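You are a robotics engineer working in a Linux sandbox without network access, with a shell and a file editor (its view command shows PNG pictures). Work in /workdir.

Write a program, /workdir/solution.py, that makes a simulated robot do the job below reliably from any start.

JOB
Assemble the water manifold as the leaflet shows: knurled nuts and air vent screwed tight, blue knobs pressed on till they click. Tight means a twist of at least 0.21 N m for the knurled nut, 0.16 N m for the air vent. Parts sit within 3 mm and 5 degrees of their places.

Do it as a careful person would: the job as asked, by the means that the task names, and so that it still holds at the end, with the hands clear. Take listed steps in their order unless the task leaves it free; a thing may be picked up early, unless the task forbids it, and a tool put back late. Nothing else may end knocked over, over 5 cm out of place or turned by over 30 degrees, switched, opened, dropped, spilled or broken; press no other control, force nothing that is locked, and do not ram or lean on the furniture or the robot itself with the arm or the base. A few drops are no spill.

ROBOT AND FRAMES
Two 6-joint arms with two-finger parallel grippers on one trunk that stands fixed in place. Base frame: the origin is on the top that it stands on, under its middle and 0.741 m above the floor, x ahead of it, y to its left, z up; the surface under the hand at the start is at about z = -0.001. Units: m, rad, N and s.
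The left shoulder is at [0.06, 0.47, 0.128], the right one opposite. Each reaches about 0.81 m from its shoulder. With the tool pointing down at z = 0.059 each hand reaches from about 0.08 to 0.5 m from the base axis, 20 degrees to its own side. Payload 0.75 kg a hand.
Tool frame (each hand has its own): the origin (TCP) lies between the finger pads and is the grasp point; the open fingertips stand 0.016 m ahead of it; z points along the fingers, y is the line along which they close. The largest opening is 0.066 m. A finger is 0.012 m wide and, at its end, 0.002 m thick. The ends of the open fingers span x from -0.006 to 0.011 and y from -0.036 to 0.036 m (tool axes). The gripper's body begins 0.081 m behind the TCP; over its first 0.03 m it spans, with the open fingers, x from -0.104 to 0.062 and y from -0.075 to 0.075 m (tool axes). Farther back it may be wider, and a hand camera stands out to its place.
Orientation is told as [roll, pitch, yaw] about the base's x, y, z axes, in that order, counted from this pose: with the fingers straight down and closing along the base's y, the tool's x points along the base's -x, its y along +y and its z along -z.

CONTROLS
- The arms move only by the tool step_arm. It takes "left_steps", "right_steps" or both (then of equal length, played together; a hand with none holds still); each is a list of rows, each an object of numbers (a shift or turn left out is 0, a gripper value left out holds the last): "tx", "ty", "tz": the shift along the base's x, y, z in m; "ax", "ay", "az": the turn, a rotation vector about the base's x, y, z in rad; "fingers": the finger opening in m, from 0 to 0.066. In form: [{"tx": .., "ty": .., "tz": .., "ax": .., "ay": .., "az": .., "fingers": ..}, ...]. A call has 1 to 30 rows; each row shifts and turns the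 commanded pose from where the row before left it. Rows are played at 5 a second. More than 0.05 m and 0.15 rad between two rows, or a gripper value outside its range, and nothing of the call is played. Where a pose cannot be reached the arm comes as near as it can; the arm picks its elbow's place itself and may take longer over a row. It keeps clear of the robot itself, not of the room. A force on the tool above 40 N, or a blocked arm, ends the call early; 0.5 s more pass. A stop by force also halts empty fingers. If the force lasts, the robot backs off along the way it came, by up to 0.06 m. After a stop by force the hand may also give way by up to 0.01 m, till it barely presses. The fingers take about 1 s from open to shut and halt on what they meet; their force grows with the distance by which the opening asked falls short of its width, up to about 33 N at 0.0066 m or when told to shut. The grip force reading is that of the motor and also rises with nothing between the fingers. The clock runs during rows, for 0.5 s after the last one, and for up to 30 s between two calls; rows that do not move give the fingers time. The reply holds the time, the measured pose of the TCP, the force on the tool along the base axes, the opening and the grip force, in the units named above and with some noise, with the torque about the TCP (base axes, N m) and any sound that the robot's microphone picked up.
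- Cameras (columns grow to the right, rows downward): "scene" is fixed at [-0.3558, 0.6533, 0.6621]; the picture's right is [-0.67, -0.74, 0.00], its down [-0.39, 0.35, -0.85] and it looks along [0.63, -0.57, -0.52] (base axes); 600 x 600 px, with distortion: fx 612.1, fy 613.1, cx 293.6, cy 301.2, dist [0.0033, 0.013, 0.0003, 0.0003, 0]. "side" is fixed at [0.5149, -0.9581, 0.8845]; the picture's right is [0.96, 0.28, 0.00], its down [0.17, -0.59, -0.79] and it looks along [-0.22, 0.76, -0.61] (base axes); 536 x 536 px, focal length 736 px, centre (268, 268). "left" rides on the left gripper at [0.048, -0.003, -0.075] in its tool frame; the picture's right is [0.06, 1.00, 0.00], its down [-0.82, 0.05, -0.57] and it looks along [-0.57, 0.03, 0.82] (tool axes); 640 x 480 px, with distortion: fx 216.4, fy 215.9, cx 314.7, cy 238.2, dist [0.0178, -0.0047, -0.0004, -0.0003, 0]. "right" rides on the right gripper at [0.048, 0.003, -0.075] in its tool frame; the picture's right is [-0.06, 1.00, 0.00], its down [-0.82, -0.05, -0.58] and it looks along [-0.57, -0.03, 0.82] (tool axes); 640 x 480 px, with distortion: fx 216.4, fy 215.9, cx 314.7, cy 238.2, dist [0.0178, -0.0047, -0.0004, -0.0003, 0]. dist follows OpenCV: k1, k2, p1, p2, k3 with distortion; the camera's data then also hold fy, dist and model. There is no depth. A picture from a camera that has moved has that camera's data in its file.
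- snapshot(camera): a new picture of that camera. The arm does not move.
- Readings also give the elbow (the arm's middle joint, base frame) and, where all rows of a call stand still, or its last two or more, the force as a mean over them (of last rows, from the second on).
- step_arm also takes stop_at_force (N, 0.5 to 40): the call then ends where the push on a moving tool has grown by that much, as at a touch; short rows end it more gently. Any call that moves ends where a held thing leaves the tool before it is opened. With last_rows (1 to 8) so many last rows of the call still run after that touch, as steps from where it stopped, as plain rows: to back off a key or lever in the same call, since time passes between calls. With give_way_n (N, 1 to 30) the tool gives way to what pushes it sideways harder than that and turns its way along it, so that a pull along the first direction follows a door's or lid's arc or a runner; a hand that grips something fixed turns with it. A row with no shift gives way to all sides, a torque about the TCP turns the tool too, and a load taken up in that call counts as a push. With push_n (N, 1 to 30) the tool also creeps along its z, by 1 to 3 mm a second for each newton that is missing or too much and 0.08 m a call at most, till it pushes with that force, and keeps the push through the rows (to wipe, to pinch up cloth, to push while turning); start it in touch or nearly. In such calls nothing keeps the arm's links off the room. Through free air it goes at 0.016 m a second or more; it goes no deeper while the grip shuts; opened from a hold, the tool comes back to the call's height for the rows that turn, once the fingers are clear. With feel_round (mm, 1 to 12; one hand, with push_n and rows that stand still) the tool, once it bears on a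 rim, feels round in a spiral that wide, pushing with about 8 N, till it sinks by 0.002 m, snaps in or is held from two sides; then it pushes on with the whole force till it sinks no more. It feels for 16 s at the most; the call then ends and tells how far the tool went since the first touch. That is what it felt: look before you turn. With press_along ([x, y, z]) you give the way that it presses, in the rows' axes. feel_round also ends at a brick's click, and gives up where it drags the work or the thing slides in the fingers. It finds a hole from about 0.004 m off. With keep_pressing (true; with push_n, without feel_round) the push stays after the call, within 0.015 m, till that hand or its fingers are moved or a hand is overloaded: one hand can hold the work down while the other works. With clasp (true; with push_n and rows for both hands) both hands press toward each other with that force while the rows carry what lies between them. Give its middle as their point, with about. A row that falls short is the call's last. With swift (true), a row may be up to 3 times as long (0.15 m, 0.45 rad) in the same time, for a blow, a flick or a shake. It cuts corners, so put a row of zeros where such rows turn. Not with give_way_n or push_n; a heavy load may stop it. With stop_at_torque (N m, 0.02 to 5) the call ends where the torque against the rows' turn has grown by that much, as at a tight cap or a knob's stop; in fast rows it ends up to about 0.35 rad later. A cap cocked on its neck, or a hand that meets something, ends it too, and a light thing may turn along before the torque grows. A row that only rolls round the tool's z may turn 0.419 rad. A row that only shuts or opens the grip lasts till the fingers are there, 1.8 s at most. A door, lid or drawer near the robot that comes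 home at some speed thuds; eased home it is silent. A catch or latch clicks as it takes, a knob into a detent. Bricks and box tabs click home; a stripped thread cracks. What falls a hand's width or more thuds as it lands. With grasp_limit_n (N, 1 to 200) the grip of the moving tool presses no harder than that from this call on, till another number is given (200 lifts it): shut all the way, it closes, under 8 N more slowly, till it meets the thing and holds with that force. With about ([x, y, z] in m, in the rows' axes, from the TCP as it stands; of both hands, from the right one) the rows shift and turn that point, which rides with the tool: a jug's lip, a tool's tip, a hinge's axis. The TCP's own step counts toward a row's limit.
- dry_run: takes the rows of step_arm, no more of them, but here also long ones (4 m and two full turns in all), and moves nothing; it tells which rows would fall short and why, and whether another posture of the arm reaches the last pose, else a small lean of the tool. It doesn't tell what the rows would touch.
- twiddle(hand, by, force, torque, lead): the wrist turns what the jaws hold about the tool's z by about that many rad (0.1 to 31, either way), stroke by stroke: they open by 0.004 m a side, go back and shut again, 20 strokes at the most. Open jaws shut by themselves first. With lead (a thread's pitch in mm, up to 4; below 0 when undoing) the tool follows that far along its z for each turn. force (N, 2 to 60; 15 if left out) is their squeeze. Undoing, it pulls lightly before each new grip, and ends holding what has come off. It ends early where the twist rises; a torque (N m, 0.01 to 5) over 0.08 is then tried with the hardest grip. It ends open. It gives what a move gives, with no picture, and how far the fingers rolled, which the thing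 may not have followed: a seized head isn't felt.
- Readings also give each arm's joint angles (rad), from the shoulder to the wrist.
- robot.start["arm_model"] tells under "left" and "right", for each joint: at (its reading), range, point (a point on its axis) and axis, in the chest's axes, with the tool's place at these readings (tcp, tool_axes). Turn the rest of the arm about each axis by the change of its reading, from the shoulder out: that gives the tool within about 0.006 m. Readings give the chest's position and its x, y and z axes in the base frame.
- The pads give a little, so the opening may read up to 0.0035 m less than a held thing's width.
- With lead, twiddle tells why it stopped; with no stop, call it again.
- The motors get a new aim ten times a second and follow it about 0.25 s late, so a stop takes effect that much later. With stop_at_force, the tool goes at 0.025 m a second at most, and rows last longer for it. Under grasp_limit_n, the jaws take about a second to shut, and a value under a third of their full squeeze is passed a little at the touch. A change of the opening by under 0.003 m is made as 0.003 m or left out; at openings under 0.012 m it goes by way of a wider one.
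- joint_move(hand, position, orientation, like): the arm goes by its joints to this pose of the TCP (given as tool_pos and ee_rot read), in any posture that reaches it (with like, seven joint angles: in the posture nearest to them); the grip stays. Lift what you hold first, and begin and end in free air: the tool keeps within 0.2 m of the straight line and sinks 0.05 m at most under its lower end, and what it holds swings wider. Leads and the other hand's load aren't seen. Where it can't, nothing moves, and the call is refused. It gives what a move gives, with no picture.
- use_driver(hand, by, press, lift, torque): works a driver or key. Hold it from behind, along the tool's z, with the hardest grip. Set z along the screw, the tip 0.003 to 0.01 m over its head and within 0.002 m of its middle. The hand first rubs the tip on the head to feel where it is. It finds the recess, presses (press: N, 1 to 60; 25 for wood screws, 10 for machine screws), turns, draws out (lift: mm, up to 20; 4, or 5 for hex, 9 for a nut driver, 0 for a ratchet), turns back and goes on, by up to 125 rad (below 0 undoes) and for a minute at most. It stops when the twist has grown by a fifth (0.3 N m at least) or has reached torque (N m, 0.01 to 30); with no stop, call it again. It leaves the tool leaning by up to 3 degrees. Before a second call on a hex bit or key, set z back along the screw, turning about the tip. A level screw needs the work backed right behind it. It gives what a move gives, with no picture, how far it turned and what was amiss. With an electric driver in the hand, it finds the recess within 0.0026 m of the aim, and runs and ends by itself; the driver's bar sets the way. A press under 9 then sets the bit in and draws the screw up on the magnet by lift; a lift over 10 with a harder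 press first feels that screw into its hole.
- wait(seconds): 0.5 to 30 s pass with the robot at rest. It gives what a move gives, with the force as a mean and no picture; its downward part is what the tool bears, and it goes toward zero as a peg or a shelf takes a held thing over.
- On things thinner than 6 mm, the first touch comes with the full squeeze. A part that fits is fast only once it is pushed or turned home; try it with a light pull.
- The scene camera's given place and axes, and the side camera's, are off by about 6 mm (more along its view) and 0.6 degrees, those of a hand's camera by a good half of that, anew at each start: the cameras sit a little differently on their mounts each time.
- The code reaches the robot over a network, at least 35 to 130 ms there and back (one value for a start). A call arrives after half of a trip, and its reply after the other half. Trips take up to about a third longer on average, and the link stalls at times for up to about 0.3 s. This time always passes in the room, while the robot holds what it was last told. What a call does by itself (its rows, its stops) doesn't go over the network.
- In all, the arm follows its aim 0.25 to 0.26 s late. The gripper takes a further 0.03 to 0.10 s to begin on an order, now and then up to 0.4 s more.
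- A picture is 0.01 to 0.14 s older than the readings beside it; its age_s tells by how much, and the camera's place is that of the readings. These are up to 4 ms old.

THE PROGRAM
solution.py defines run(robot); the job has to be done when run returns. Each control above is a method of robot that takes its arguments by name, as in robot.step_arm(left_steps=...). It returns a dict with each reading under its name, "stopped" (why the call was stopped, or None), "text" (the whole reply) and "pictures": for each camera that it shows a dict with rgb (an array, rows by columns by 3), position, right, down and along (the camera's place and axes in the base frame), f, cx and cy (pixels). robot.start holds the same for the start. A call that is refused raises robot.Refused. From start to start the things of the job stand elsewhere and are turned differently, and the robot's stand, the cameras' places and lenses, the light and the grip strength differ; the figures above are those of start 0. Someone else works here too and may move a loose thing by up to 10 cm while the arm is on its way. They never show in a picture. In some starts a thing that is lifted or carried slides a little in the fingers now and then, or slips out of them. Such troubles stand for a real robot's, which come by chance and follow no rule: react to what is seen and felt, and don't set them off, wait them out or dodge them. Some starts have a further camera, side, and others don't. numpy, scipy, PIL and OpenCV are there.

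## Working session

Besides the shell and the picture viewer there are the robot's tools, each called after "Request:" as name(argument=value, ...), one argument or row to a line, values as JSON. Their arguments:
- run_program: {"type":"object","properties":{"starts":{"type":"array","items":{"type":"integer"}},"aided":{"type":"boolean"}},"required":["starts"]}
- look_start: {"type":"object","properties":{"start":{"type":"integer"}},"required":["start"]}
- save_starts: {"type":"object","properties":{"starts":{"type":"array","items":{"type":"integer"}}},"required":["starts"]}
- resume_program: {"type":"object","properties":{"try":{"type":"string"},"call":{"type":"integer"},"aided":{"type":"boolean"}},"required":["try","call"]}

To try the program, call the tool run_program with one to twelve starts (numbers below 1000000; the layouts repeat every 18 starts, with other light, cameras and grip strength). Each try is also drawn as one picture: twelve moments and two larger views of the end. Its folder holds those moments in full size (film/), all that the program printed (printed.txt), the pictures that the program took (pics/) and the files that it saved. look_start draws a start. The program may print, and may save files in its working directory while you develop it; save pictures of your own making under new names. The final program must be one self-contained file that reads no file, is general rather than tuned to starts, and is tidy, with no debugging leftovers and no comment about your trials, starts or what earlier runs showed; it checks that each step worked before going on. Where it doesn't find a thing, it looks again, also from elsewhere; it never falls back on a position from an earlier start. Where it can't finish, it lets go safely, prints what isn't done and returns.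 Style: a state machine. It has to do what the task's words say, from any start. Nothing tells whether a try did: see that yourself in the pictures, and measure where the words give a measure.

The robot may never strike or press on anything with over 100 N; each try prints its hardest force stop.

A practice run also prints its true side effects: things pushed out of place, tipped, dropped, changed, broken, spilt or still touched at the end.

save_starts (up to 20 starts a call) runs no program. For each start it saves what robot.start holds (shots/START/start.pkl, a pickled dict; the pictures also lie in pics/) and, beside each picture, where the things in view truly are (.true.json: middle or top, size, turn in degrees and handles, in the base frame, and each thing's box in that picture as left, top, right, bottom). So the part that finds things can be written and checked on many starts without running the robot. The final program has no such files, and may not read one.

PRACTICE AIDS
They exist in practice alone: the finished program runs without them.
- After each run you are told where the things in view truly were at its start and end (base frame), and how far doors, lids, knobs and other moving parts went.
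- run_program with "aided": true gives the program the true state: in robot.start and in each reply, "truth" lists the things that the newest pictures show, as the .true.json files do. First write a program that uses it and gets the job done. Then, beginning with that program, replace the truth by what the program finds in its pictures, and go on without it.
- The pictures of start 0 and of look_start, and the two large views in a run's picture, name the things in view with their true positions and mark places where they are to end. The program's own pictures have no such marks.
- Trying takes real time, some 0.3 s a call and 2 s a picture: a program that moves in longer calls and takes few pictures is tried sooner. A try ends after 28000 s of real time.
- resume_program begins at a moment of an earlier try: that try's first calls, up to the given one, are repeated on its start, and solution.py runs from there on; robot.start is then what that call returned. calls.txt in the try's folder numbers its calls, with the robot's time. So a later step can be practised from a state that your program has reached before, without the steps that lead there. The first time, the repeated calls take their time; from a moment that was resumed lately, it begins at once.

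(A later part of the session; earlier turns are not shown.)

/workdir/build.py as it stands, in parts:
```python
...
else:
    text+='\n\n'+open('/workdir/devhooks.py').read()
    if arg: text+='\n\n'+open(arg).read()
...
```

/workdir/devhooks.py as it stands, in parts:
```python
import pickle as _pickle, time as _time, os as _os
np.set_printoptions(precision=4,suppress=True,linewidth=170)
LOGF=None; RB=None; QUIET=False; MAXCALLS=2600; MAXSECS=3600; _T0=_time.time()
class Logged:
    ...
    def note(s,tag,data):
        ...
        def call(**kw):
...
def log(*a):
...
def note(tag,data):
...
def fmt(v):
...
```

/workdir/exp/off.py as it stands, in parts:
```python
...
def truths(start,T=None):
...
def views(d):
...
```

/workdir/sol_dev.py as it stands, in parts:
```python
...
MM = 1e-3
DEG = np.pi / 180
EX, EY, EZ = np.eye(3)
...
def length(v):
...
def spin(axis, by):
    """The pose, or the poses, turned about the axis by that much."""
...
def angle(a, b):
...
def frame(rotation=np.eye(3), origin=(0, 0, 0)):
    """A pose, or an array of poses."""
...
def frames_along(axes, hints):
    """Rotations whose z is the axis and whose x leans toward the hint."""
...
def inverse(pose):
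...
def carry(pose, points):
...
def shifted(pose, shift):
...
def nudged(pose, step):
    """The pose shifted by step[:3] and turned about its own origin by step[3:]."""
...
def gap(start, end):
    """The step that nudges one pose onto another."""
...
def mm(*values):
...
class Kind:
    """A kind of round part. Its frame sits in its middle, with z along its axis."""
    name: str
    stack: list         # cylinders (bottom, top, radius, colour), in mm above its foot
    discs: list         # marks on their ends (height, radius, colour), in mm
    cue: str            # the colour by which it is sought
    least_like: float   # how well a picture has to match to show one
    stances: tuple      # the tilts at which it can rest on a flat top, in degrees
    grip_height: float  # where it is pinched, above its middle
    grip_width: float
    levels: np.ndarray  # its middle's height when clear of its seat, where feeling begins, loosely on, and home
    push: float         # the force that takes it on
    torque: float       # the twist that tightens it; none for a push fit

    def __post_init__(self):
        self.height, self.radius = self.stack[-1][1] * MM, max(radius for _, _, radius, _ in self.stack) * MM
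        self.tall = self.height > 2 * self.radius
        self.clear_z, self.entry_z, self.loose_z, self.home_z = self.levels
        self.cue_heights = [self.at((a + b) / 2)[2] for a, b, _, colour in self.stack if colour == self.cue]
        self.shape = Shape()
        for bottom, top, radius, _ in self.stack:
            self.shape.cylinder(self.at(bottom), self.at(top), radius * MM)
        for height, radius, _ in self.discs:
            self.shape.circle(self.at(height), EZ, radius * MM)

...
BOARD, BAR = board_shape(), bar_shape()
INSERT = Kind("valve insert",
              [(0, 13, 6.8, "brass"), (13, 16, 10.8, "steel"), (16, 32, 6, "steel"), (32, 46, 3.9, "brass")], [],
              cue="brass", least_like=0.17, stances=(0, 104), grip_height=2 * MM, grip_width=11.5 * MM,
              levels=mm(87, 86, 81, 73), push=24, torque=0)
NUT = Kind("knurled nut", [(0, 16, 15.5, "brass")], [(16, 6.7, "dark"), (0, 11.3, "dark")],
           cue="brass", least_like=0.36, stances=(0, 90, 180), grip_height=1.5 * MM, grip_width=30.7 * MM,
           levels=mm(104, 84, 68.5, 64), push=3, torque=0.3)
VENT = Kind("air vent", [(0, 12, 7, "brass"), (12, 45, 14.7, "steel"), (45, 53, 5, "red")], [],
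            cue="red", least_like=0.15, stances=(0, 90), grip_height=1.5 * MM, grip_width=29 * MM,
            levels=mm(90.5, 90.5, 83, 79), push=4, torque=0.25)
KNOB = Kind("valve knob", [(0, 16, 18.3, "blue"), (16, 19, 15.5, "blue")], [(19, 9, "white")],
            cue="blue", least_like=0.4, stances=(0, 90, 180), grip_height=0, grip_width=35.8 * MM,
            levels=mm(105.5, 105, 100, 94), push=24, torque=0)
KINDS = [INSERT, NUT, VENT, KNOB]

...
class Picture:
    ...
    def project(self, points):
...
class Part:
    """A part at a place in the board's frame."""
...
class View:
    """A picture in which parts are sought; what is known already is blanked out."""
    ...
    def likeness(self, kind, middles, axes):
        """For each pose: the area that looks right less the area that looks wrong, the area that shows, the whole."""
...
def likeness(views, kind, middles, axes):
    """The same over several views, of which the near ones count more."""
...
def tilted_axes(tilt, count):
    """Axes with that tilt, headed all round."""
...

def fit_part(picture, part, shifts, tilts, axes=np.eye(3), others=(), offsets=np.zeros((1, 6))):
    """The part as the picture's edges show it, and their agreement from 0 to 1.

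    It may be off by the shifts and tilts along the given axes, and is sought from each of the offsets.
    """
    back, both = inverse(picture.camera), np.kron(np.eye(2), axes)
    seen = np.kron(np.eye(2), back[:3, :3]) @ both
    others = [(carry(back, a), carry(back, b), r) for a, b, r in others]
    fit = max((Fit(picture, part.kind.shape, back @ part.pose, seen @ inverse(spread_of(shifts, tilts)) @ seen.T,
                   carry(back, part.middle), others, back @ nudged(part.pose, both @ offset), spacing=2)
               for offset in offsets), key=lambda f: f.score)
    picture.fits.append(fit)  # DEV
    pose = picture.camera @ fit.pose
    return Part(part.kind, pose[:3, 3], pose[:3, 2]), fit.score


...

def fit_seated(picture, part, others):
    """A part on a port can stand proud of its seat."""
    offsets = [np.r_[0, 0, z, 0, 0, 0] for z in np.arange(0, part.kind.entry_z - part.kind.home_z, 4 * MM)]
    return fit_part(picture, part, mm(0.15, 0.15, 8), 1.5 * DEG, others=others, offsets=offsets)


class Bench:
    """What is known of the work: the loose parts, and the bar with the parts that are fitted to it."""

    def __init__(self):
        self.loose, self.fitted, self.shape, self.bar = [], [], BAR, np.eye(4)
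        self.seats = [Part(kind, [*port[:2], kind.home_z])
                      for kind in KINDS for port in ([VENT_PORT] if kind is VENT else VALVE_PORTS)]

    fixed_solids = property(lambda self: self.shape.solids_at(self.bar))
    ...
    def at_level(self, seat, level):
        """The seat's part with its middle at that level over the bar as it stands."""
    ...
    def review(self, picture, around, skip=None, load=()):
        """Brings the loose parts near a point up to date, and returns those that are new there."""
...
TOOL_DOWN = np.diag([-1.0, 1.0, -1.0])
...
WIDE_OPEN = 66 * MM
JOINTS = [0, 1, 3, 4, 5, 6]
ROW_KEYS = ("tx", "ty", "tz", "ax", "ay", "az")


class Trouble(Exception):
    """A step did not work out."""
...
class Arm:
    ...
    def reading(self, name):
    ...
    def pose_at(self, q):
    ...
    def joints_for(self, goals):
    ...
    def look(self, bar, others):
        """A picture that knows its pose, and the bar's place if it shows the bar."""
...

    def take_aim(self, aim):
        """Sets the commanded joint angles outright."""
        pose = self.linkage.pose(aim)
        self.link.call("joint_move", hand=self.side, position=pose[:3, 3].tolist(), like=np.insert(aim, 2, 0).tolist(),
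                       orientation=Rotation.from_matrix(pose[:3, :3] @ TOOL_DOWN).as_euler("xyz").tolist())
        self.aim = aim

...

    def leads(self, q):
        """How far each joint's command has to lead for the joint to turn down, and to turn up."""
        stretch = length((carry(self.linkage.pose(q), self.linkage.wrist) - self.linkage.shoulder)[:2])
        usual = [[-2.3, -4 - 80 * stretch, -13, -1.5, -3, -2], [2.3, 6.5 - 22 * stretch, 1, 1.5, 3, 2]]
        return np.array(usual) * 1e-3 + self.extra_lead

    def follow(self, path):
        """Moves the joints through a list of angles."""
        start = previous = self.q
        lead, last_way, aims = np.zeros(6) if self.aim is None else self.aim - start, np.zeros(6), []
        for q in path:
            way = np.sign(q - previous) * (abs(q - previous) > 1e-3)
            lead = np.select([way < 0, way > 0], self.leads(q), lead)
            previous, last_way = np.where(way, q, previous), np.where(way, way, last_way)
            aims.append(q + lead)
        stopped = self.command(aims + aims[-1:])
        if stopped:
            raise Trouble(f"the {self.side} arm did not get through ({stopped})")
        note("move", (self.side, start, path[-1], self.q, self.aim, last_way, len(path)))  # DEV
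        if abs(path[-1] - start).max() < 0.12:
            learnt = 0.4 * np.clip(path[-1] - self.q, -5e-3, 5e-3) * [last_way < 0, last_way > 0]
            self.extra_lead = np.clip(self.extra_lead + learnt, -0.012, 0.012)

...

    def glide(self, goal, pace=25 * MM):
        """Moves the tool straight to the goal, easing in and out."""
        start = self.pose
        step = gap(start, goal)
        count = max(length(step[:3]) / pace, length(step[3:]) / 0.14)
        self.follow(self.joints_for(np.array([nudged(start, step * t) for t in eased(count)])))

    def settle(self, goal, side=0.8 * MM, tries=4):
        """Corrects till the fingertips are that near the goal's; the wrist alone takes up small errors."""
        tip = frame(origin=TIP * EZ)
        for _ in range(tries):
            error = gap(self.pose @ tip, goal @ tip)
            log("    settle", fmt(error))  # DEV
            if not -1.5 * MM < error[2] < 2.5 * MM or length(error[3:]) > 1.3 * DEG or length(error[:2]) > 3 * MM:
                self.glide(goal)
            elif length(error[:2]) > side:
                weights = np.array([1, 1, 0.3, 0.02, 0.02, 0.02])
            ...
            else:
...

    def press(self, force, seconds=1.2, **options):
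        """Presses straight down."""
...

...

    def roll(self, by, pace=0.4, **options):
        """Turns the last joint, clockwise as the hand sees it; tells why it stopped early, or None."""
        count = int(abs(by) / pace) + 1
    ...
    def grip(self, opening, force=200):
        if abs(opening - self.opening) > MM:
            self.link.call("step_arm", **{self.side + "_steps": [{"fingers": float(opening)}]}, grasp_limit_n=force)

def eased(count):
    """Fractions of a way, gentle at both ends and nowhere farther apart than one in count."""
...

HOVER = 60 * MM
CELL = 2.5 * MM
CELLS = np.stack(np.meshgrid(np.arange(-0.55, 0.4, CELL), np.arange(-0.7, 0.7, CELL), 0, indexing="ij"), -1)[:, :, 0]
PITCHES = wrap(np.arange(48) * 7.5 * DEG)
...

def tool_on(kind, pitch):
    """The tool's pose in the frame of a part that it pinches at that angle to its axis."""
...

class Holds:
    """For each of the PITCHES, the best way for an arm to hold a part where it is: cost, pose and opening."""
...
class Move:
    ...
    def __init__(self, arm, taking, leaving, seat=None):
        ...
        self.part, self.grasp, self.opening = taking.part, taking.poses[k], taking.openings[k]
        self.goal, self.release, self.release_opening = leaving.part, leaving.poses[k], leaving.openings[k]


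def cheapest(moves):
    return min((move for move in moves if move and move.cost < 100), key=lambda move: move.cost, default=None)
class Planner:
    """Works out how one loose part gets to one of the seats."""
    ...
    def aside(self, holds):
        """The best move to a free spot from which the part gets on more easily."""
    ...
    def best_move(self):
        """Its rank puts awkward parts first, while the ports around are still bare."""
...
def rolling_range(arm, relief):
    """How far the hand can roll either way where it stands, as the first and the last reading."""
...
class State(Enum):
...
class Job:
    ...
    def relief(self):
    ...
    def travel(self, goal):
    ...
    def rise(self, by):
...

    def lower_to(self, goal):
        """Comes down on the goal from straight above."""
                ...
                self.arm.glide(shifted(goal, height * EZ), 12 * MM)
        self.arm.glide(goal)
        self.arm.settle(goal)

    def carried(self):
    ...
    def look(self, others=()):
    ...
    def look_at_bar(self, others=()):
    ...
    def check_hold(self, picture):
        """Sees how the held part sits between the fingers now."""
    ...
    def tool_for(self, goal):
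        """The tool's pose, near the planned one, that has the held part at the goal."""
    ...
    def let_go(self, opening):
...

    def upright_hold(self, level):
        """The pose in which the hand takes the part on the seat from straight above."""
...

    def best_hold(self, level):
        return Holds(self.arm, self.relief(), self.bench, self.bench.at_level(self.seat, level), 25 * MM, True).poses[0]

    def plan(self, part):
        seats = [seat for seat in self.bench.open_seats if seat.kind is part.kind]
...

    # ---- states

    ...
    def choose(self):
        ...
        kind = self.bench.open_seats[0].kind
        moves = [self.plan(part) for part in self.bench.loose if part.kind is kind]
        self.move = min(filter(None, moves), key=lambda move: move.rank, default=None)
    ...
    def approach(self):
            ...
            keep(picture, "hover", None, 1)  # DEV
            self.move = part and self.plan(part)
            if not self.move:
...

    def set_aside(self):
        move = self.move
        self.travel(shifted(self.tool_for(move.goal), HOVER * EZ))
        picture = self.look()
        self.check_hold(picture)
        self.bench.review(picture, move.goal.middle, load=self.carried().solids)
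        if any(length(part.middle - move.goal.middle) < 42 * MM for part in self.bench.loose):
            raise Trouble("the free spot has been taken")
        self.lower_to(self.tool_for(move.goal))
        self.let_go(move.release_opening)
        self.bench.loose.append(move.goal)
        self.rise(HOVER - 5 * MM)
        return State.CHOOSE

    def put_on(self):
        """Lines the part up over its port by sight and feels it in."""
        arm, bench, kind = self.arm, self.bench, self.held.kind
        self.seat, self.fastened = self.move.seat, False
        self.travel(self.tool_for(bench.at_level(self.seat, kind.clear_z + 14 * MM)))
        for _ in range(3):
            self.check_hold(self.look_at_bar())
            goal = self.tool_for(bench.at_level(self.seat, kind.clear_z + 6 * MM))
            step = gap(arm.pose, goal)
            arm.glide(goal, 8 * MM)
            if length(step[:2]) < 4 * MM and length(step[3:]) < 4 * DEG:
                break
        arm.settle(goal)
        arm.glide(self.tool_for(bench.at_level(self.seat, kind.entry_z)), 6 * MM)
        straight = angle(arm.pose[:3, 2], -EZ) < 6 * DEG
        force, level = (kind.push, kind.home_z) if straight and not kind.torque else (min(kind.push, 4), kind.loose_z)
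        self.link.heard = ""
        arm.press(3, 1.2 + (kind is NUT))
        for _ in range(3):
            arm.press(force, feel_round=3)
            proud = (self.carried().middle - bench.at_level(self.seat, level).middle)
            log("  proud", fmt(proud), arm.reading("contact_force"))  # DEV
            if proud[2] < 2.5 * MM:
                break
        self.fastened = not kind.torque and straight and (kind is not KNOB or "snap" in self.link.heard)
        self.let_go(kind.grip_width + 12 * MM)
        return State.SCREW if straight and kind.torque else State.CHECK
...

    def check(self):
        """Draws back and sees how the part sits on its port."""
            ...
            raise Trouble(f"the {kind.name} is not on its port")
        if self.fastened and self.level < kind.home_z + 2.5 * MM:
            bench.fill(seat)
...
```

View /workdir/v/a.png

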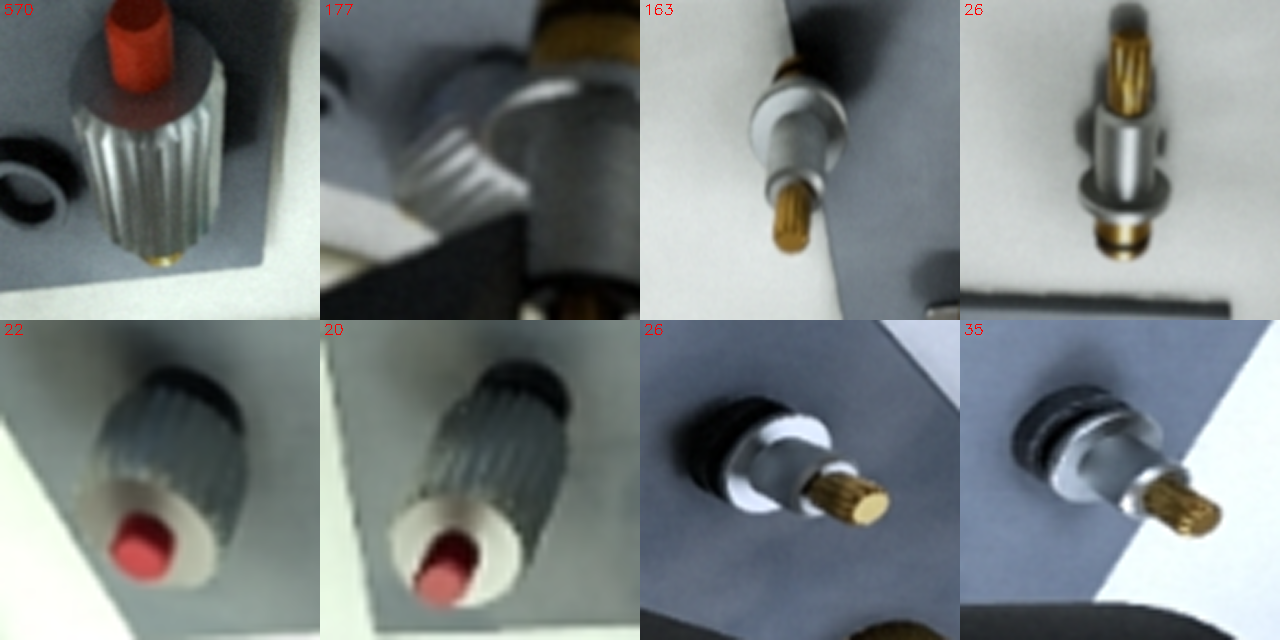

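```bash
cd /workdir && cat > exp/dims.py <<'E'
import sys,glob; sys.path.insert(0,'/workdir/exp')
from off import *
import dataclasses
sol_dev.QUIET=True
name=sys.argv[1]; kind={'i':INSERT,'v':VENT,'n':NUT,'k':KNOB}[name]
make={'i':lambda p:([(0,p[0],p[1],'brass'),(p[0],p[2],p[3],'steel'),(p[2],p[4],p[5],'steel'),(p[4],p[6],p[7],'brass')],[]),
 'v':lambda p:([(0,p[0],p[1],'brass'),(p[0],p[2],p[3],'steel'),(p[2],p[4],p[5],'red')],[]),
 'n':lambda p:([(0,p[0],p[1],'brass')],[(p[0],p[2],'dark')]),
 'k':lambda p:([(0,p[0],p[1],'blue'),(p[0],p[2],p[3],'blue')],[(p[2],p[4],'white')])}[name]
P=np.array({'i':[14,6.8,16,10.8,32,6,46,3.9],'v':[12,7,40,14.7,52,5.2],'n':[16,15.5,6.7],'k':[16,18.3,19,15.5,9]}[name],float)
obs=[]
for d in sorted(glob.glob('runs/01[67]_*')):
    mine=[]
    for start,p in views(d):
        if not p.truth: continue
        T=truths(start,p.truth); seen=set()
        for k,m,tilt,t in T:
            X=carry(inverse(p.camera),m); uv=p.project(X)
            if k is not kind or not(X[2]>0 and 30<uv[0]<610 and 30<uv[1]<450 and length(X)<(.3 if name=='v' else .2)) or not p.free[int(uv[1]),int(uv[0])]: continue
            others=[s for k2,m2,t2,_ in T if m2 is not m and t2<5 for s in Part(k2,m2).solids]
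            if any(k2 is not k and KINDS.index(k2)>KINDS.index(k) and length(m2-m)<.04 for k2,m2,_,_ in T): continue
            axis=EZ
            if tilt>3:
                if tilt<60: continue
                A=tilted_axes(tilt*DEG,72); axis=A[View(p,BAR.solids).likeness(kind,np.tile(m,(72,1)),A)[0].argmax()]
            for a in('colours','smooth','rgb'): p.__dict__.pop(a,None) if tilt<=3 and name in'nk' else 0
            mine.append((length(X)-.1*(tilt>60),p,m,axis,others+BAR.solids))
    mine.sort(key=lambda o:o[0]); mine=mine[:4]+mine[4::max(1,len(mine)//10)] if '017' in d else mine[:2]
    for o in mine:
        for a in('colours','smooth','rgb'): o[1].__dict__.pop(a,None)
    obs+=mine
def run(P):
    st,di=make(P); k=dataclasses.replace(kind,stack=st,discs=di); out=[]
    for _,p,m,axis,others in obs:
        p.fits=[]; part,s=fit_part(p,Part(k,m,axis),mm(1,1,.7),2*DEG,others=others); f=p.fits[0]
        e=(part.middle-m)/MM; out.append((s,len(f.match.pixels),e@axis,*e))
    return np.array(out)
R=run(P); N=R[:,1]; val=lambda R:(R[:,0]*N).sum()/N.sum()-0.002*np.mean(np.minimum(R[:,5]**2,9))
best=val(R); print(name,len(obs),'start %.3f'%best,flush=True)
for step in(1,.5,.25,.25):
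    for i in range(len(P)):
        for sg in(1,-1):
            moved=False
            for _ in range(4):
                Q=P.copy(); Q[i]+=sg*step*(.5 if i%2 or (name in'nk' and i==len(P)-1) else 1); v=val(run(Q))
                if v<=best: break
                P,best,moved=Q,v,True
            if moved: break
R=run(P); print(name,P,'%.3f'%best,'axial err %.1f sd %.1f'%(np.median(R[:,2]),R[:,2].std()),'scores',np.percentile(R[:,0],[10,50,90]).round(2))
E
export OMP_NUM_THREADS=1; (timeout 500 python3 exp/dims.py v; timeout 200 python3 exp/dims.py n) > /tmp/o1 2>&1 & (timeout 500 python3 exp/dims.py i;  timeout 200 python3 exp/dims.py k) > /tmp/o2 2>&1; wait; tail -n 6 /tmp/o1 /tmp/o2
```

```text
==> /tmp/o1 <==
v 20 start 0.489
v [12.5    6.875 41.    14.7   51.     5.45 ] 0.507 axial err -0.1 sd 0.5 scores [0.3  0.52 0.61]
n 16 start 0.738
n [15.75 15.75  7.2 ] 0.793 axial err 0.3 sd 0.5 scores [0.68 0.75 0.94]

==> /tmp/o2 <==
i 48 start 0.625
i [15.75   6.675 16.    10.925 32.25   6.25  45.     3.775] 0.680 axial err -0.1 sd 0.3 scores [0.56 0.71 0.77]
k 17 start 0.607
k [16.5  18.3  20.   15.25  9.  ] 0.636 axial err 0.2 sd 0.5 scores [0.57 0.62 0.72]
```

```bash
cd /workdir && python3 - <<'E'
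import re
def sub(f,a,b):
    s=open(f).read(); assert s.count(a)==1,(f,a,s.count(a)); open(f,'w').write(s.replace(a,b))
def between(f,a,b,new):
    s=open(f).read(); i=s.index(a); j=s.index(b,i) if b else len(s); open(f,'w').write(s[:i]+new+s[j:])
open('ed.py','w').write('''def sub(f,a,b):
    s=open(f).read(); assert s.count(a)==1,(f,a,s.count(a)); open(f,'w').write(s.replace(a,b))
def between(f,a,b,new):
    s=open(f).read(); i=s.index(a); j=s.index(b,i) if b else len(s); open(f,'w').write(s[:i]+new+s[j:])
A,B,C,D,E,F,G=['/workdir/src/'+n+'.py' for n in 'a_geometry b_things c_vision d_parts e_arm f_plan g_job'.split()]
''')
from ed import *
between(B,'INSERT = Kind(','KINDS =','''INSERT = Kind("valve insert",
              [(0, 14, 6.7, "brass"), (14, 16, 10.9, "steel"), (16, 32, 6.2, "steel"), (32, 45, 3.8, "brass")], [],
              cue="brass", least_like=0.17, stances=(0, 104), grip_height=2 * MM, grip_width=11.5 * MM,
              levels=mm(86.5, 80.5, 72.7), torque=0)
NUT = Kind("knurled nut", [(0, 16, 15.7, "brass")], [(16, 7.2, "dark"), (0, 11.3, "dark")],
           cue="brass", least_like=0.36, stances=(0, 90, 180), grip_height=1.5 * MM, grip_width=30.7 * MM,
           levels=mm(103.5, 68.3, 63.8), torque=0.3)
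VENT = Kind("air vent", [(0, 12, 7, "brass"), (12, 41, 14.7, "steel"), (41, 51, 5.5, "red")], [],
            cue="red", least_like=0.15, stances=(0, 90), grip_height=1.5 * MM, grip_width=29 * MM,
            levels=mm(89.5, 82.5, 78.2), torque=0.25)
KNOB = Kind("valve knob", [(0, 16, 18.3, "blue"), (16, 19, 15.5, "blue")], [(19, 9, "white")],
            cue="blue", least_like=0.4, stances=(0, 90, 180), grip_height=0, grip_width=35.8 * MM,
            levels=mm(105, 100, 93.8), torque=0)
''')
sub(B,"when clear of its seat, where feeling begins, loosely on, and home\n    push: float         # the force that takes it on\n","when clear of its seat, loosely on, and home\n")
sub(B,"self.clear_z, self.entry_z, self.loose_z","self.clear_z, self.loose_z")
sub(D,'''def fit_part(picture, part, shifts, tilts, axes=np.eye(3), others=(), offsets=np.zeros((1, 6))):''','''def fit_part(picture, part, shifts, tilts, axes=np.eye(3), others=(), offsets=np.zeros((1, 6)), pivot=0.0):''')
sub(D,'''It may be off by the shifts and tilts along the given axes, and is sought from each of the offsets.''','''It may be off by the shifts along the given axes and by the tilts about a pivot so far above its middle,
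    and is sought from each of the offsets.''')
sub(D,'''carry(back, part.middle), others, back @ nudged(part.pose, both @ offset), spacing=2)''','''carry(back, part.middle + pivot * EZ), others, back @ nudged(part.pose, both @ offset), spacing=2)''')
between(D,'def fit_seated','class Bench','''def fit_seated(picture, part, others):
    """A part on a port can stand proud of its seat, and lean."""
    offsets = [np.r_[0, 0, z, 0, 0, 0] for z in mm(0, 4, 8, 12, 17)]
    return fit_part(picture, part, mm(0.15, 0.15, 8), 2.5 * DEG, others=others, offsets=offsets,
                    pivot=7 * MM - part.kind.height / 2)


''')
# arm
between(E,'    def take_aim','    def leads','''    def take_aim(self):
        """Sets the commanded joint angles outright, to those that hold the arm where it is."""
        self.aim = self.q + self.leads(self.q).mean(0)
        pose = self.linkage.pose(self.aim)
        try:
            self.link.call("joint_move", hand=self.side, position=pose[:3, 3].tolist(),
                           orientation=Rotation.from_matrix(pose[:3, :3] @ TOOL_DOWN).as_euler("xyz").tolist(),
                           like=np.insert(self.aim, 2, 0).tolist())
        except Trouble:
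            log("  REFUSED", sys.exc_info()[1])  # DEV
            self.aim = self.q

    def command(self, aims, pace=0.149, **options):
        """Plays commanded joint angles; tells why they were cut short, if they were."""
        poses, rows = self.linkage.pose(np.vstack([self.aim, aims])), []
        for step in map(gap, poses, poses[1:]):
            pieces = int(max(length(step[:3]) / 0.049, length(step[3:]) / pace)) + 1
            rows += [dict(zip(ROW_KEYS, (step / pieces).tolist()))] * pieces
        for first in range(0, len(rows), 30):
            reply = self.link.call("step_arm", **{self.side + "_steps": rows[first:first + 30]}, **options)
            if reply["stopped"] or "out of reach" in reply["text"]:
                self.take_aim()
                return reply["stopped"] or "out of reach"
        self.aim = aims[-1]
        return ""

''')
sub(E,'''    def follow(self, path):
        """Moves the joints through a list of angles."""
        start = previous = self.q
        lead, last_way, aims = np.zeros(6) if self.aim is None else self.aim - start, np.zeros(6), []''','''    def follow(self, path, in_free_air=True):
        """Moves the joints through a list of angles; short moves in free air teach it the leads."""
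        if self.aim is None:
            self.take_aim()
        start = previous = self.q
        lead, last_way, aims = self.aim - start, np.zeros(6), []''')
sub(E,'''        if abs(path[-1] - start).max() < 0.12:''','''        if in_free_air and abs(path[-1] - start).max() < 0.12:''')
sub(E,"note(\"move\", (self.side, start, path[-1], self.q, self.aim, last_way, len(path)))","note(\"move\", (self.side, start, path[-1], self.q, self.aim, last_way, len(path), in_free_air, self.extra_lead))")
sub(E,"-0.012, 0.012)","-0.01, 0.01)")
sub(E,"def glide(self, goal, pace=25 * MM):","def glide(self, goal, pace=25 * MM, in_free_air=True):")
sub(E,"for t in eased(count)])))","for t in eased(count)])), in_free_air)")
sub(E,"def settle(self, goal, side=0.8 * MM, tries=4):","def settle(self, goal, side=0.8 * MM, height=2 * MM):")
sub(E,"for _ in range(tries):","for _ in range(4):")
sub(E,"if not -1.5 * MM < error[2] < 2.5 * MM or length","if abs(error[2]) > height or length")
between(E,'    def press(self','    def roll','''    def feel_down(self):
        """Presses lightly and feels round till what the hand holds sinks in."""
        rows = {self.side + "_steps": [{"tz": 0.0}] * 6}
        self.link.call("step_arm", **rows, push_n=4, press_along=[0, 0, -1], feel_round=3)
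        self.take_aim()

    def lean(self, pose, force):
        """Loads the joints so that the hand, held up at that pose, presses straight down with the force."""
        q = np.r_[self.joints_for(pose)[:5], self.q[5]]
        levers = np.array([(self.pose_at(q + 1e-4 * e) - self.pose_at(q))[2, 3] for e in np.eye(6)]) * 1e4
        change = q + self.leads(q).mean(0) - force * levers / JOINT_STIFFNESS - self.aim
        return self.command(self.aim + np.outer(np.r_[eased(abs(change).max() / 0.03), 1], change))

''')
sub(E,"tells why it stopped early, or None.","tells why it stopped early, if it did.")
sub(E,'''        if abs(opening - self.opening) > MM:
''','''        if abs(opening - self.opening) > 2.5 * MM:
''')
sub(E,"JOINTS = [0, 1, 3, 4, 5, 6]\n","JOINTS = [0, 1, 3, 4, 5, 6]\nJOINT_STIFFNESS = 80\n")
sub('devhooks.py',"import pickle as _pickle,","import sys, pickle as _pickle,")
between(F,'def tool_on','class Holds','''def tool_on(kind, pitch, pinch=PINCH):
    """The tool's pose in the frame of a part that it pinches at that angle to its axis."""
    return frame(origin=kind.grip_height * EZ) @ spin(EY, pitch) @ frame(TOOL_DOWN, -TOOL_DOWN @ pinch)


''')
sub(F,"HOVER = 60 * MM\n","HOVER = 60 * MM\nPINCH = mm(3.2, 0, 12)\n")
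sub(F,'''        self.goal, self.release, self.release_opening = leaving.part, leaving.poses[k], leaving.openings[k]
''','''        self.goal, self.release, self.release_opening = leaving.part, leaving.poses[k], leaving.openings[k]
        self.taken = copy(taking)
        self.taken.costs = np.where(PITCHES == self.pitch, 0, 100)
''')
# job
between(G,'    def upright_hold','    def best_hold','''    def upright_hold(self, level, pinch=PINCH):
        """The pose in which the hand, turned as it is, takes the part on the seat from straight above."""
        part = self.bench.at_level(self.seat, level)
        return frame(frames_along(EZ, -self.arm.pose[:3, 0]), part.middle) @ tool_on(part.kind, 0, pinch)

''')
between(G,'    def plan(self','    # ---- states','''    def planner(self, part):
        return Planner(self.bench, self.arms, part, [seat for seat in self.bench.open_seats if seat.kind is part.kind])

''')
sub(G,"moves = [self.plan(part) for","moves = [self.planner(part).best_move() for")
sub(G,"self.move = part and self.plan(part)","self.move = part and self.planner(part).best_move()")
between(G,'    def set_aside','    def check(self)','''    def set_aside(self):
        """Puts the part down on a spot that is seen to be free."""
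        for _ in range(3):
            move = self.move
            self.travel(shifted(self.tool_for(move.goal), HOVER * EZ))
            picture = self.look()
            self.check_hold(picture)
            self.bench.review(picture, move.goal.middle, load=self.carried().solids)
            if all(length(part.middle - move.goal.middle) > 40 * MM for part in self.bench.loose):
                break
            self.move = self.planner(move.part).aside({self.arm: move.taken}) or move
        self.lower_to(shifted(self.tool_for(move.goal), 4 * MM * EZ), 2 * MM)
        self.arm.glide(shifted(self.tool_for(move.goal), -2 * MM * EZ), 4 * MM, in_free_air=False)
        self.let_go(move.release_opening)
        self.bench.loose.append(move.goal)
        self.rise(HOVER - 5 * MM)
        return State.CHOOSE

    def put_on(self):
        """Lines the part up over its port by sight and lowers it; where it stands on a rim, feels it in."""
        arm, bench, kind = self.arm, self.bench, self.held.kind
        self.seat, self.level, self.fastened = self.move.seat, kind.loose_z, False
        self.travel(self.tool_for(bench.at_level(self.seat, kind.clear_z + 16 * MM)))
        for _ in range(3):
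            self.check_hold(self.look_at_bar())
            goal = self.tool_for(bench.at_level(self.seat, kind.clear_z + 6 * MM))
            step = gap(arm.pose, goal)
            arm.glide(goal, 8 * MM)
            if length(step[:2]) < 4 * MM and length(step[3:]) < 4 * DEG:
                break
        arm.settle(goal, height=3.5 * MM)
        arm.glide(self.tool_for(bench.at_level(self.seat, kind.loose_z - 4 * MM)), 5 * MM, in_free_air=False)
        for attempt in range(3):
            proud = self.carried().middle - bench.at_level(self.seat, kind.loose_z).middle
            log("  proud", fmt(proud), arm.reading("contact_force"))  # DEV
            if proud[2] < 2.2 * MM:
                break
            if attempt < 2:
                arm.feel_down()
        if proud[2] > 5 * MM:
            raise Trouble(f"the {kind.name} does not go on")
        straight = angle(arm.pose[:3, 2], -EZ) < 6 * DEG
        if straight and not kind.torque:
            return State.PRESS_HOME
        self.let_go(kind.grip_width + 12 * MM)
        return State.SCREW if straight else State.CHECK

    def press_home(self):
        """Presses a knob by its sides; an insert is held lightly, so that the fingertips bear on its flange."""
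        arm, kind = self.arm, self.seat.kind
        if not self.held or (kind is INSERT and abs(self.held.middle[0] - PINCH[0]) > 2 * MM):
            self.let_go(kind.grip_width + 16 * MM)
            self.lower_to(self.upright_hold(self.level))
        arm.grip(0, 6 if kind is INSERT else 200)
        self.link.heard = ""
        for force in (16, 23, 28, 32, 36, 40):
            stopped = arm.lean(arm.pose, force)
            log("  lean", force, arm.reading("contact_force"), fmt(arm.pose[:3, 3] - self.upright_hold(kind.home_z)[:3, 3]))  # DEV
            if stopped or "snap" in self.link.heard or length(arm.reading("contact_force")) > 31:
                break
        arm.lean(arm.pose, 0)
        self.fastened = kind is INSERT or "snap" in self.link.heard or self.level < kind.home_z + MM
        self.let_go(kind.grip_width + 12 * MM)
        return State.CHECK

    def screw(self):
        """Runs the part down with a light grip, stroke by stroke, and tightens it with a hard one."""
        arm, kind = self.arm, self.seat.kind
        opening, on_axis = kind.grip_width + 12 * MM, PINCH * EZ
        arm.grip(opening)
        self.lower_to(self.upright_hold(self.level, on_axis), 1.2 * MM)
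        first, last = rolling_range(arm, self.relief())
        turned, snug = 0, False
        for _ in range(20):
            if not snug or last - arm.rolled < 1:
                arm.roll(first - arm.rolled)
            pinch = PINCH if snug else on_axis
            if snug or length(gap(arm.pose, self.upright_hold(kind.home_z + 2 * MM, pinch))[:3]) > 5 * MM:
                arm.settle(self.upright_hold(kind.home_z + MM, pinch), 1.5 * MM, 3 * MM)
            arm.grip(0, 200 if snug else 9)
            if abs(arm.opening - kind.grip_width) > 3 * MM:
                break
            arm.lean(self.upright_hold(kind.home_z, pinch), 0.3)
            start = arm.rolled
            if snug:
                stopped = arm.roll(0.9, 0.04, stop_at_torque=kind.torque)
            else:
                stopped = arm.roll(last - start, 0.3, stop_at_torque=0.12)
            turned += arm.rolled - start
            log("  stroke %.2f of %.1f" % (arm.rolled - start, turned), snug, "w %.1f" % (arm.opening / MM), fmt(arm.pose[:3, 3] - self.upright_hold(kind.home_z, pinch)[:3, 3]), arm.reading("contact_force"), arm.reading("wrist_torque")[2])  # DEV
            self.fastened, snug = snug and "torque" in stopped, "torque" in stopped
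            arm.grip(opening)
            if self.fastened or turned > 34:
                break
        arm.grip(opening)
        return State.CHECK

''')
sub(G,'''    def lower_to(self, goal):''','''    def lower_to(self, goal, side=0.8 * MM):''')
sub(G,'''        self.arm.glide(goal)
        self.arm.settle(goal)
''','''        if above > 3 * MM:
            self.arm.glide(goal)
        self.arm.settle(goal, side)
''')
sub(G,"if self.fastened and self.level < kind.home_z + 2.5 * MM:","if self.fastened and self.level < kind.home_z + 2.5 * MM and part.tilt < 6 * DEG:")
E
sed -i 's/MAXCALLS=2600/MAXCALLS=330/' devhooks.py; python3 build.py
```

```text
1772 lines
```

Request:
run_program(
  starts=[18,23,20,29],
  aided=true,
)

```text
start 18: the program did not end by itself; ended at 699 s after 330 calls; force stops 3, the hardest at 41 N; side effects: none; picture: runs/018_start18/film.png
truly, at the start (base frame, m): valve insert middle [0.127, 0.173, 0.031], turned 109.0 degrees; valve insert middle [0.133, 0.231, 0.031], turned 121.0 degrees; valve insert middle [0.221, 0.234, 0.031], turned 24.0 degrees; valve insert middle [0.36, 0.174, 0.031], turned -142.0 degrees; knurled nut middle [0.322, 0.239, 0.016], turned -83.0 degrees; valve knob middle [0.177, -0.259, 0.017], turned -93.0 degrees; knurled nut middle [0.377, 0.04, 0.016], turned -35.0 degrees; valve knob middle [0.252, -0.263, 0.017], turned -93.0 degrees; knurled nut middle [0.41, 0.2, 0.016], turned 103.0 degrees; valve knob middle [0.294, 0.051, 0.017], turned 16.0 degrees; knurled nut middle [0.385, -0.047, 0.016], turned 39.0 degrees; valve knob middle [0.322, -0.029, 0.017], turned 38.0 degrees; air vent middle [0.089, -0.209, 0.019], turned -160.0 degrees; manifold bar middle [0.195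, -0.016, 0.04], turned -93.0 degrees; water manifold board middle [0.265, -0.019, 0.008], turned -93.0 degrees; water manifold leaflet middle [0.576, 0.218, 0.133], turned -94.0 degrees
truly, at the end (base frame, m): valve insert middle [0.127, 0.173, 0.031], turned 109.0 degrees; valve insert middle [0.265, -0.008, 0.017], turned 160.0 degrees; valve insert middle [0.196, 0.038, 0.081], turned 77.0 degrees; valve insert middle [0.194, -0.021, 0.081], turned -97.0 degrees; knurled nut middle [0.322, 0.239, 0.016], turned -83.0 degrees; valve knob middle [0.177, -0.259, 0.017], turned -93.0 degrees; knurled nut middle [0.377, 0.04, 0.016], turned -35.0 degrees; valve knob middle [0.252, -0.263, 0.017], turned -93.0 degrees; knurled nut middle [0.41, 0.2, 0.016], turned 103.0 degrees; valve knob middle [0.294, 0.051, 0.017], turned 16.0 degrees; knurled nut middle [0.385, -0.047, 0.016], turned 39.0 degrees; valve knob middle [0.322, -0.028, 0.017], turned 38.0 degrees; air vent middle [0.089, -0.209, 0.019], turned -160.0 degrees; manifold bar middle [0.195, -0.003, 0.04], turned -93.0 degrees; water manifold board middle [0.265, -0.018, 0.008], turned -93.0 degrees; teal t-shirt middle [0.542, -0.208, 0.032], its own corners (two of the hem, then the upper outer ends) [[0.622, -0.208, 0.001], [0.549, -0.212, 0.001], [0.498, -0.107, 0.001], [0.593, -0.288, 0.001]], the middle of its top edge [0.46, -0.181, 0.005], 20% lying open
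pick: the fingers missed the valve insert
pick: the fingers missed the valve insert
pick: the fingers missed the valve insert
pick: the fingers missed the valve insert
approach: the valve insert is not seen clearly
pick: the fingers missed the valve insert
pick: the fingers missed the valve insert
WATCHDOG 331

start 23: the program did not end by itself; ended at 653 s after 330 calls; force stops 3, the hardest at 50 N; side effects: none; picture: runs/018_start23/film.png
truly, at the start (base frame, m): valve insert middle [0.181, 0.317, 0.015], turned 38.0 degrees; valve insert middle [0.209, 0.257, 0.023], turned 122.0 degrees; valve insert middle [0.303, 0.319, 0.023], turned -90.0 degrees; valve insert middle [0.371, 0.126, 0.023], turned -132.0 degrees; knurled nut middle [0.392, 0.301, 0.008], turned 17.0 degrees; valve knob middle [0.259, -0.142, 0.009], turned 71.0 degrees; knurled nut middle [0.466, 0.184, 0.008], turned 36.0 degrees; valve knob middle [0.34, -0.181, 0.009], turned -90.0 degrees; knurled nut middle [0.506, 0.069, 0.004], turned -9.0 degrees; valve knob middle [0.361, 0.024, 0.009], turned -75.0 degrees; knurled nut middle [0.476, -0.087, 0.008], turned 52.0 degrees; valve knob middle [0.44, 0.085, 0.009], turned 93.0 degrees; air vent middle [0.425, -0.182, 0.026], turned -90.0 degrees; manifold bar middle [0.271, 0.063, 0.032], turned -90.0 degrees; water manifold board middle [0.341, 0.064, 0.0], turned -90.0 degrees; teal t-shirt middle [0.627, -0.112, 0.024], its own corners (two of the hem, then the upper outer ends) [[0.707, -0.108, -0.007], [0.634, -0.116, -0.007], [0.579, -0.013, -0.007], [0.682, -0.189, -0.007]], the middle of its top edge [0.544, -0.089, -0.003], 20% lying open
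truly, at the end (base frame, m): valve insert middle [0.272, 0.165, 0.073], turned 87.0 degrees; valve insert middle [0.271, 0.045, 0.073], turned 134.0 degrees; valve insert middle [0.271, 0.105, 0.073], turned -56.0 degrees; valve insert middle [0.27, -0.015, 0.073], turned -98.0 degrees; knurled nut middle [0.272, 0.164, 0.064], turned 39.0 degrees; valve knob middle [0.259, -0.142, 0.009], turned 71.0 degrees; knurled nut middle [0.271, 0.044, 0.064], turned 89.0 degrees; valve knob middle [0.34, -0.181, 0.009], turned -90.0 degrees; knurled nut middle [0.271, 0.104, 0.064], turned -23.0 degrees; valve knob middle [0.361, 0.024, 0.009], turned -75.0 degrees; knurled nut middle [0.476, -0.087, 0.008], turned 52.0 degrees; valve knob middle [0.441, 0.085, 0.009], turned 93.0 degrees; air vent middle [0.425, -0.182, 0.026], turned -90.0 degrees; teal t-shirt middle [0.627, -0.112, 0.024], its own corners (two of the hem, then the upper outer ends) [[0.707, -0.108, -0.007], [0.634, -0.116, -0.007], [0.579, -0.013, -0.007], [0.682, -0.189, -0.007]], the middle of its top edge [0.544, -0.089, -0.003], 20% lying open; water manifold board middle [0.341, 0.064, 0.0], turned -90.0 degrees; manifold bar middle [0.271, 0.063, 0.032], turned -90.0 degrees
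approach: the valve insert is not seen clearly
WATCHDOG 331

start 20: the program did not end by itself; ended at 628 s after 330 calls; force stops 4, the hardest at 44 N; side effects: mf nut3 is still touched; picture: runs/018_start20/film.png
truly, at the start (base frame, m): valve insert middle [0.079, 0.154, 0.019], turned 12.0 degrees; valve insert middle [0.163, 0.217, 0.027], turned -41.0 degrees; valve insert middle [0.075, -0.058, 0.006], turned 96.0 degrees; valve insert middle [0.345, 0.059, 0.027], turned 168.0 degrees; knurled nut middle [0.258, 0.271, 0.013], turned -79.0 degrees; valve knob middle [0.202, -0.215, 0.014], turned 128.0 degrees; knurled nut middle [0.398, 0.176, 0.011], turned 24.0 degrees; valve knob middle [0.356, -0.214, 0.014], turned -177.0 degrees; knurled nut middle [0.335, 0.268, 0.013], turned 92.0 degrees; valve knob middle [0.419, 0.09, 0.012], turned -44.0 degrees; knurled nut middle [0.339, -0.01, 0.013], turned 151.0 degrees; valve knob middle [0.273, 0.117, 0.014], turned -122.0 degrees; air vent middle [0.403, -0.199, 0.031], turned -79.0 degrees; manifold bar middle [0.203, 0.009, 0.037], turned -79.0 degrees; water manifold board middle [0.271, 0.024, 0.005], turned -79.0 degrees; teal t-shirt middle [0.587, -0.09, 0.028], its own corners (two of the hem, then the upper outer ends) [[0.664, -0.07, -0.002], [0.594, -0.093, -0.002], [0.519, -0.003, -0.002], [0.656, -0.155, -0.002]], the middle of its top edge [0.5, -0.084, 0.002], 20% lying open
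truly, at the end (base frame, m): valve insert middle [0.195, 0.05, 0.078], turned 89.0 degrees; valve insert middle [0.183, 0.109, 0.078], turned 34.0 degrees; valve insert middle [0.218, -0.069, 0.078], turned 122.0 degrees; valve insert middle [0.206, -0.009, 0.078], turned -135.0 degrees; knurled nut middle [0.183, 0.108, 0.069], turned -83.0 degrees; valve knob middle [0.202, -0.215, 0.014], turned 128.0 degrees; knurled nut middle [0.279, 0.037, 0.013], turned -95.0 degrees; valve knob middle [0.356, -0.214, 0.014], turned -177.0 degrees; knurled nut middle [0.195, 0.049, 0.069], turned 152.0 degrees; valve knob middle [0.419, 0.09, 0.012], turned -44.0 degrees; knurled nut middle [0.218, -0.068, 0.073], turned 123.0 degrees; valve knob middle [0.273, 0.117, 0.014], turned -122.0 degrees; air vent middle [0.403, -0.199, 0.031], turned -79.0 degrees; manifold bar middle [0.203, 0.009, 0.037], turned -79.0 degrees; water manifold board middle [0.271, 0.024, 0.005], turned -79.0 degrees; teal t-shirt middle [0.587, -0.09, 0.028], its own corners (two of the hem, then the upper outer ends) [[0.664, -0.07, -0.002], [0.594, -0.093, -0.002], [0.519, -0.003, -0.002], [0.656, -0.155, -0.002]], the middle of its top edge [0.5, -0.084, 0.002], 20% lying open
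WATCHDOG 331

start 29: the program did not end by itself; ended at 627 s after 330 calls; force stops 4, the hardest at 41 N; side effects: none; picture: runs/018_start29/film.png
truly, at the start (base frame, m): valve insert middle [0.141, 0.209, 0.024], turned -132.0 degrees; valve insert middle [0.014, 0.178, 0.003], turned -40.0 degrees; valve insert middle [0.07, 0.048, 0.016], turned 91.0 degrees; valve insert middle [0.379, 0.084, 0.024], turned 123.0 degrees; knurled nut middle [0.266, 0.207, 0.01], turned 12.0 degrees; valve knob middle [0.12, -0.286, 0.011], turned -44.0 degrees; knurled nut middle [0.39, -0.095, 0.008], turned -106.0 degrees; valve knob middle [0.239, -0.264, 0.011], turned -26.0 degrees; knurled nut middle [0.385, 0.22, 0.007], turned 20.0 degrees; valve knob middle [0.282, -0.199, 0.011], turned 136.0 degrees; knurled nut middle [0.324, -0.048, 0.01], turned -14.0 degrees; valve knob middle [0.259, -0.013, 0.011], turned -115.0 degrees; air vent middle [0.431, -0.237, 0.009], turned -166.0 degrees; water manifold leaflet middle [0.523, 0.229, 0.126], turned -89.0 degrees; water manifold board middle [0.234, -0.03, 0.002], turned -89.0 degrees; manifold bar middle [0.164, -0.033, 0.034], turned -89.0 degrees
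truly, at the end (base frame, m): valve insert middle [0.156, 0.051, 0.075], turned -76.0 degrees; valve insert middle [0.149, 0.111, 0.075], turned -10.0 degrees; valve insert middle [0.17, -0.069, 0.075], turned 95.0 degrees; valve insert middle [0.163, -0.009, 0.075], turned -142.0 degrees; knurled nut middle [0.149, 0.11, 0.065], turned 70.0 degrees; valve knob middle [0.12, -0.286, 0.011], turned -44.0 degrees; knurled nut middle [0.17, -0.069, 0.065], turned 45.0 degrees; valve knob middle [0.239, -0.264, 0.011], turned -26.0 degrees; knurled nut middle [0.283, 0.047, 0.01], turned -101.0 degrees; valve knob middle [0.282, -0.199, 0.011], turned 136.0 degrees; knurled nut middle [0.324, -0.048, 0.01], turned -14.0 degrees; valve knob middle [0.259, -0.013, 0.011], turned -115.0 degrees; air vent middle [0.431, -0.237, 0.009], turned -166.0 degrees; manifold bar middle [0.161, 0.01, 0.034], turned -83.0 degrees; water manifold board middle [0.234, -0.03, 0.002], turned -89.0 degrees; water manifold leaflet middle [0.523, 0.229, 0.126], turned -89.0 degrees
WATCHDOG 331
```

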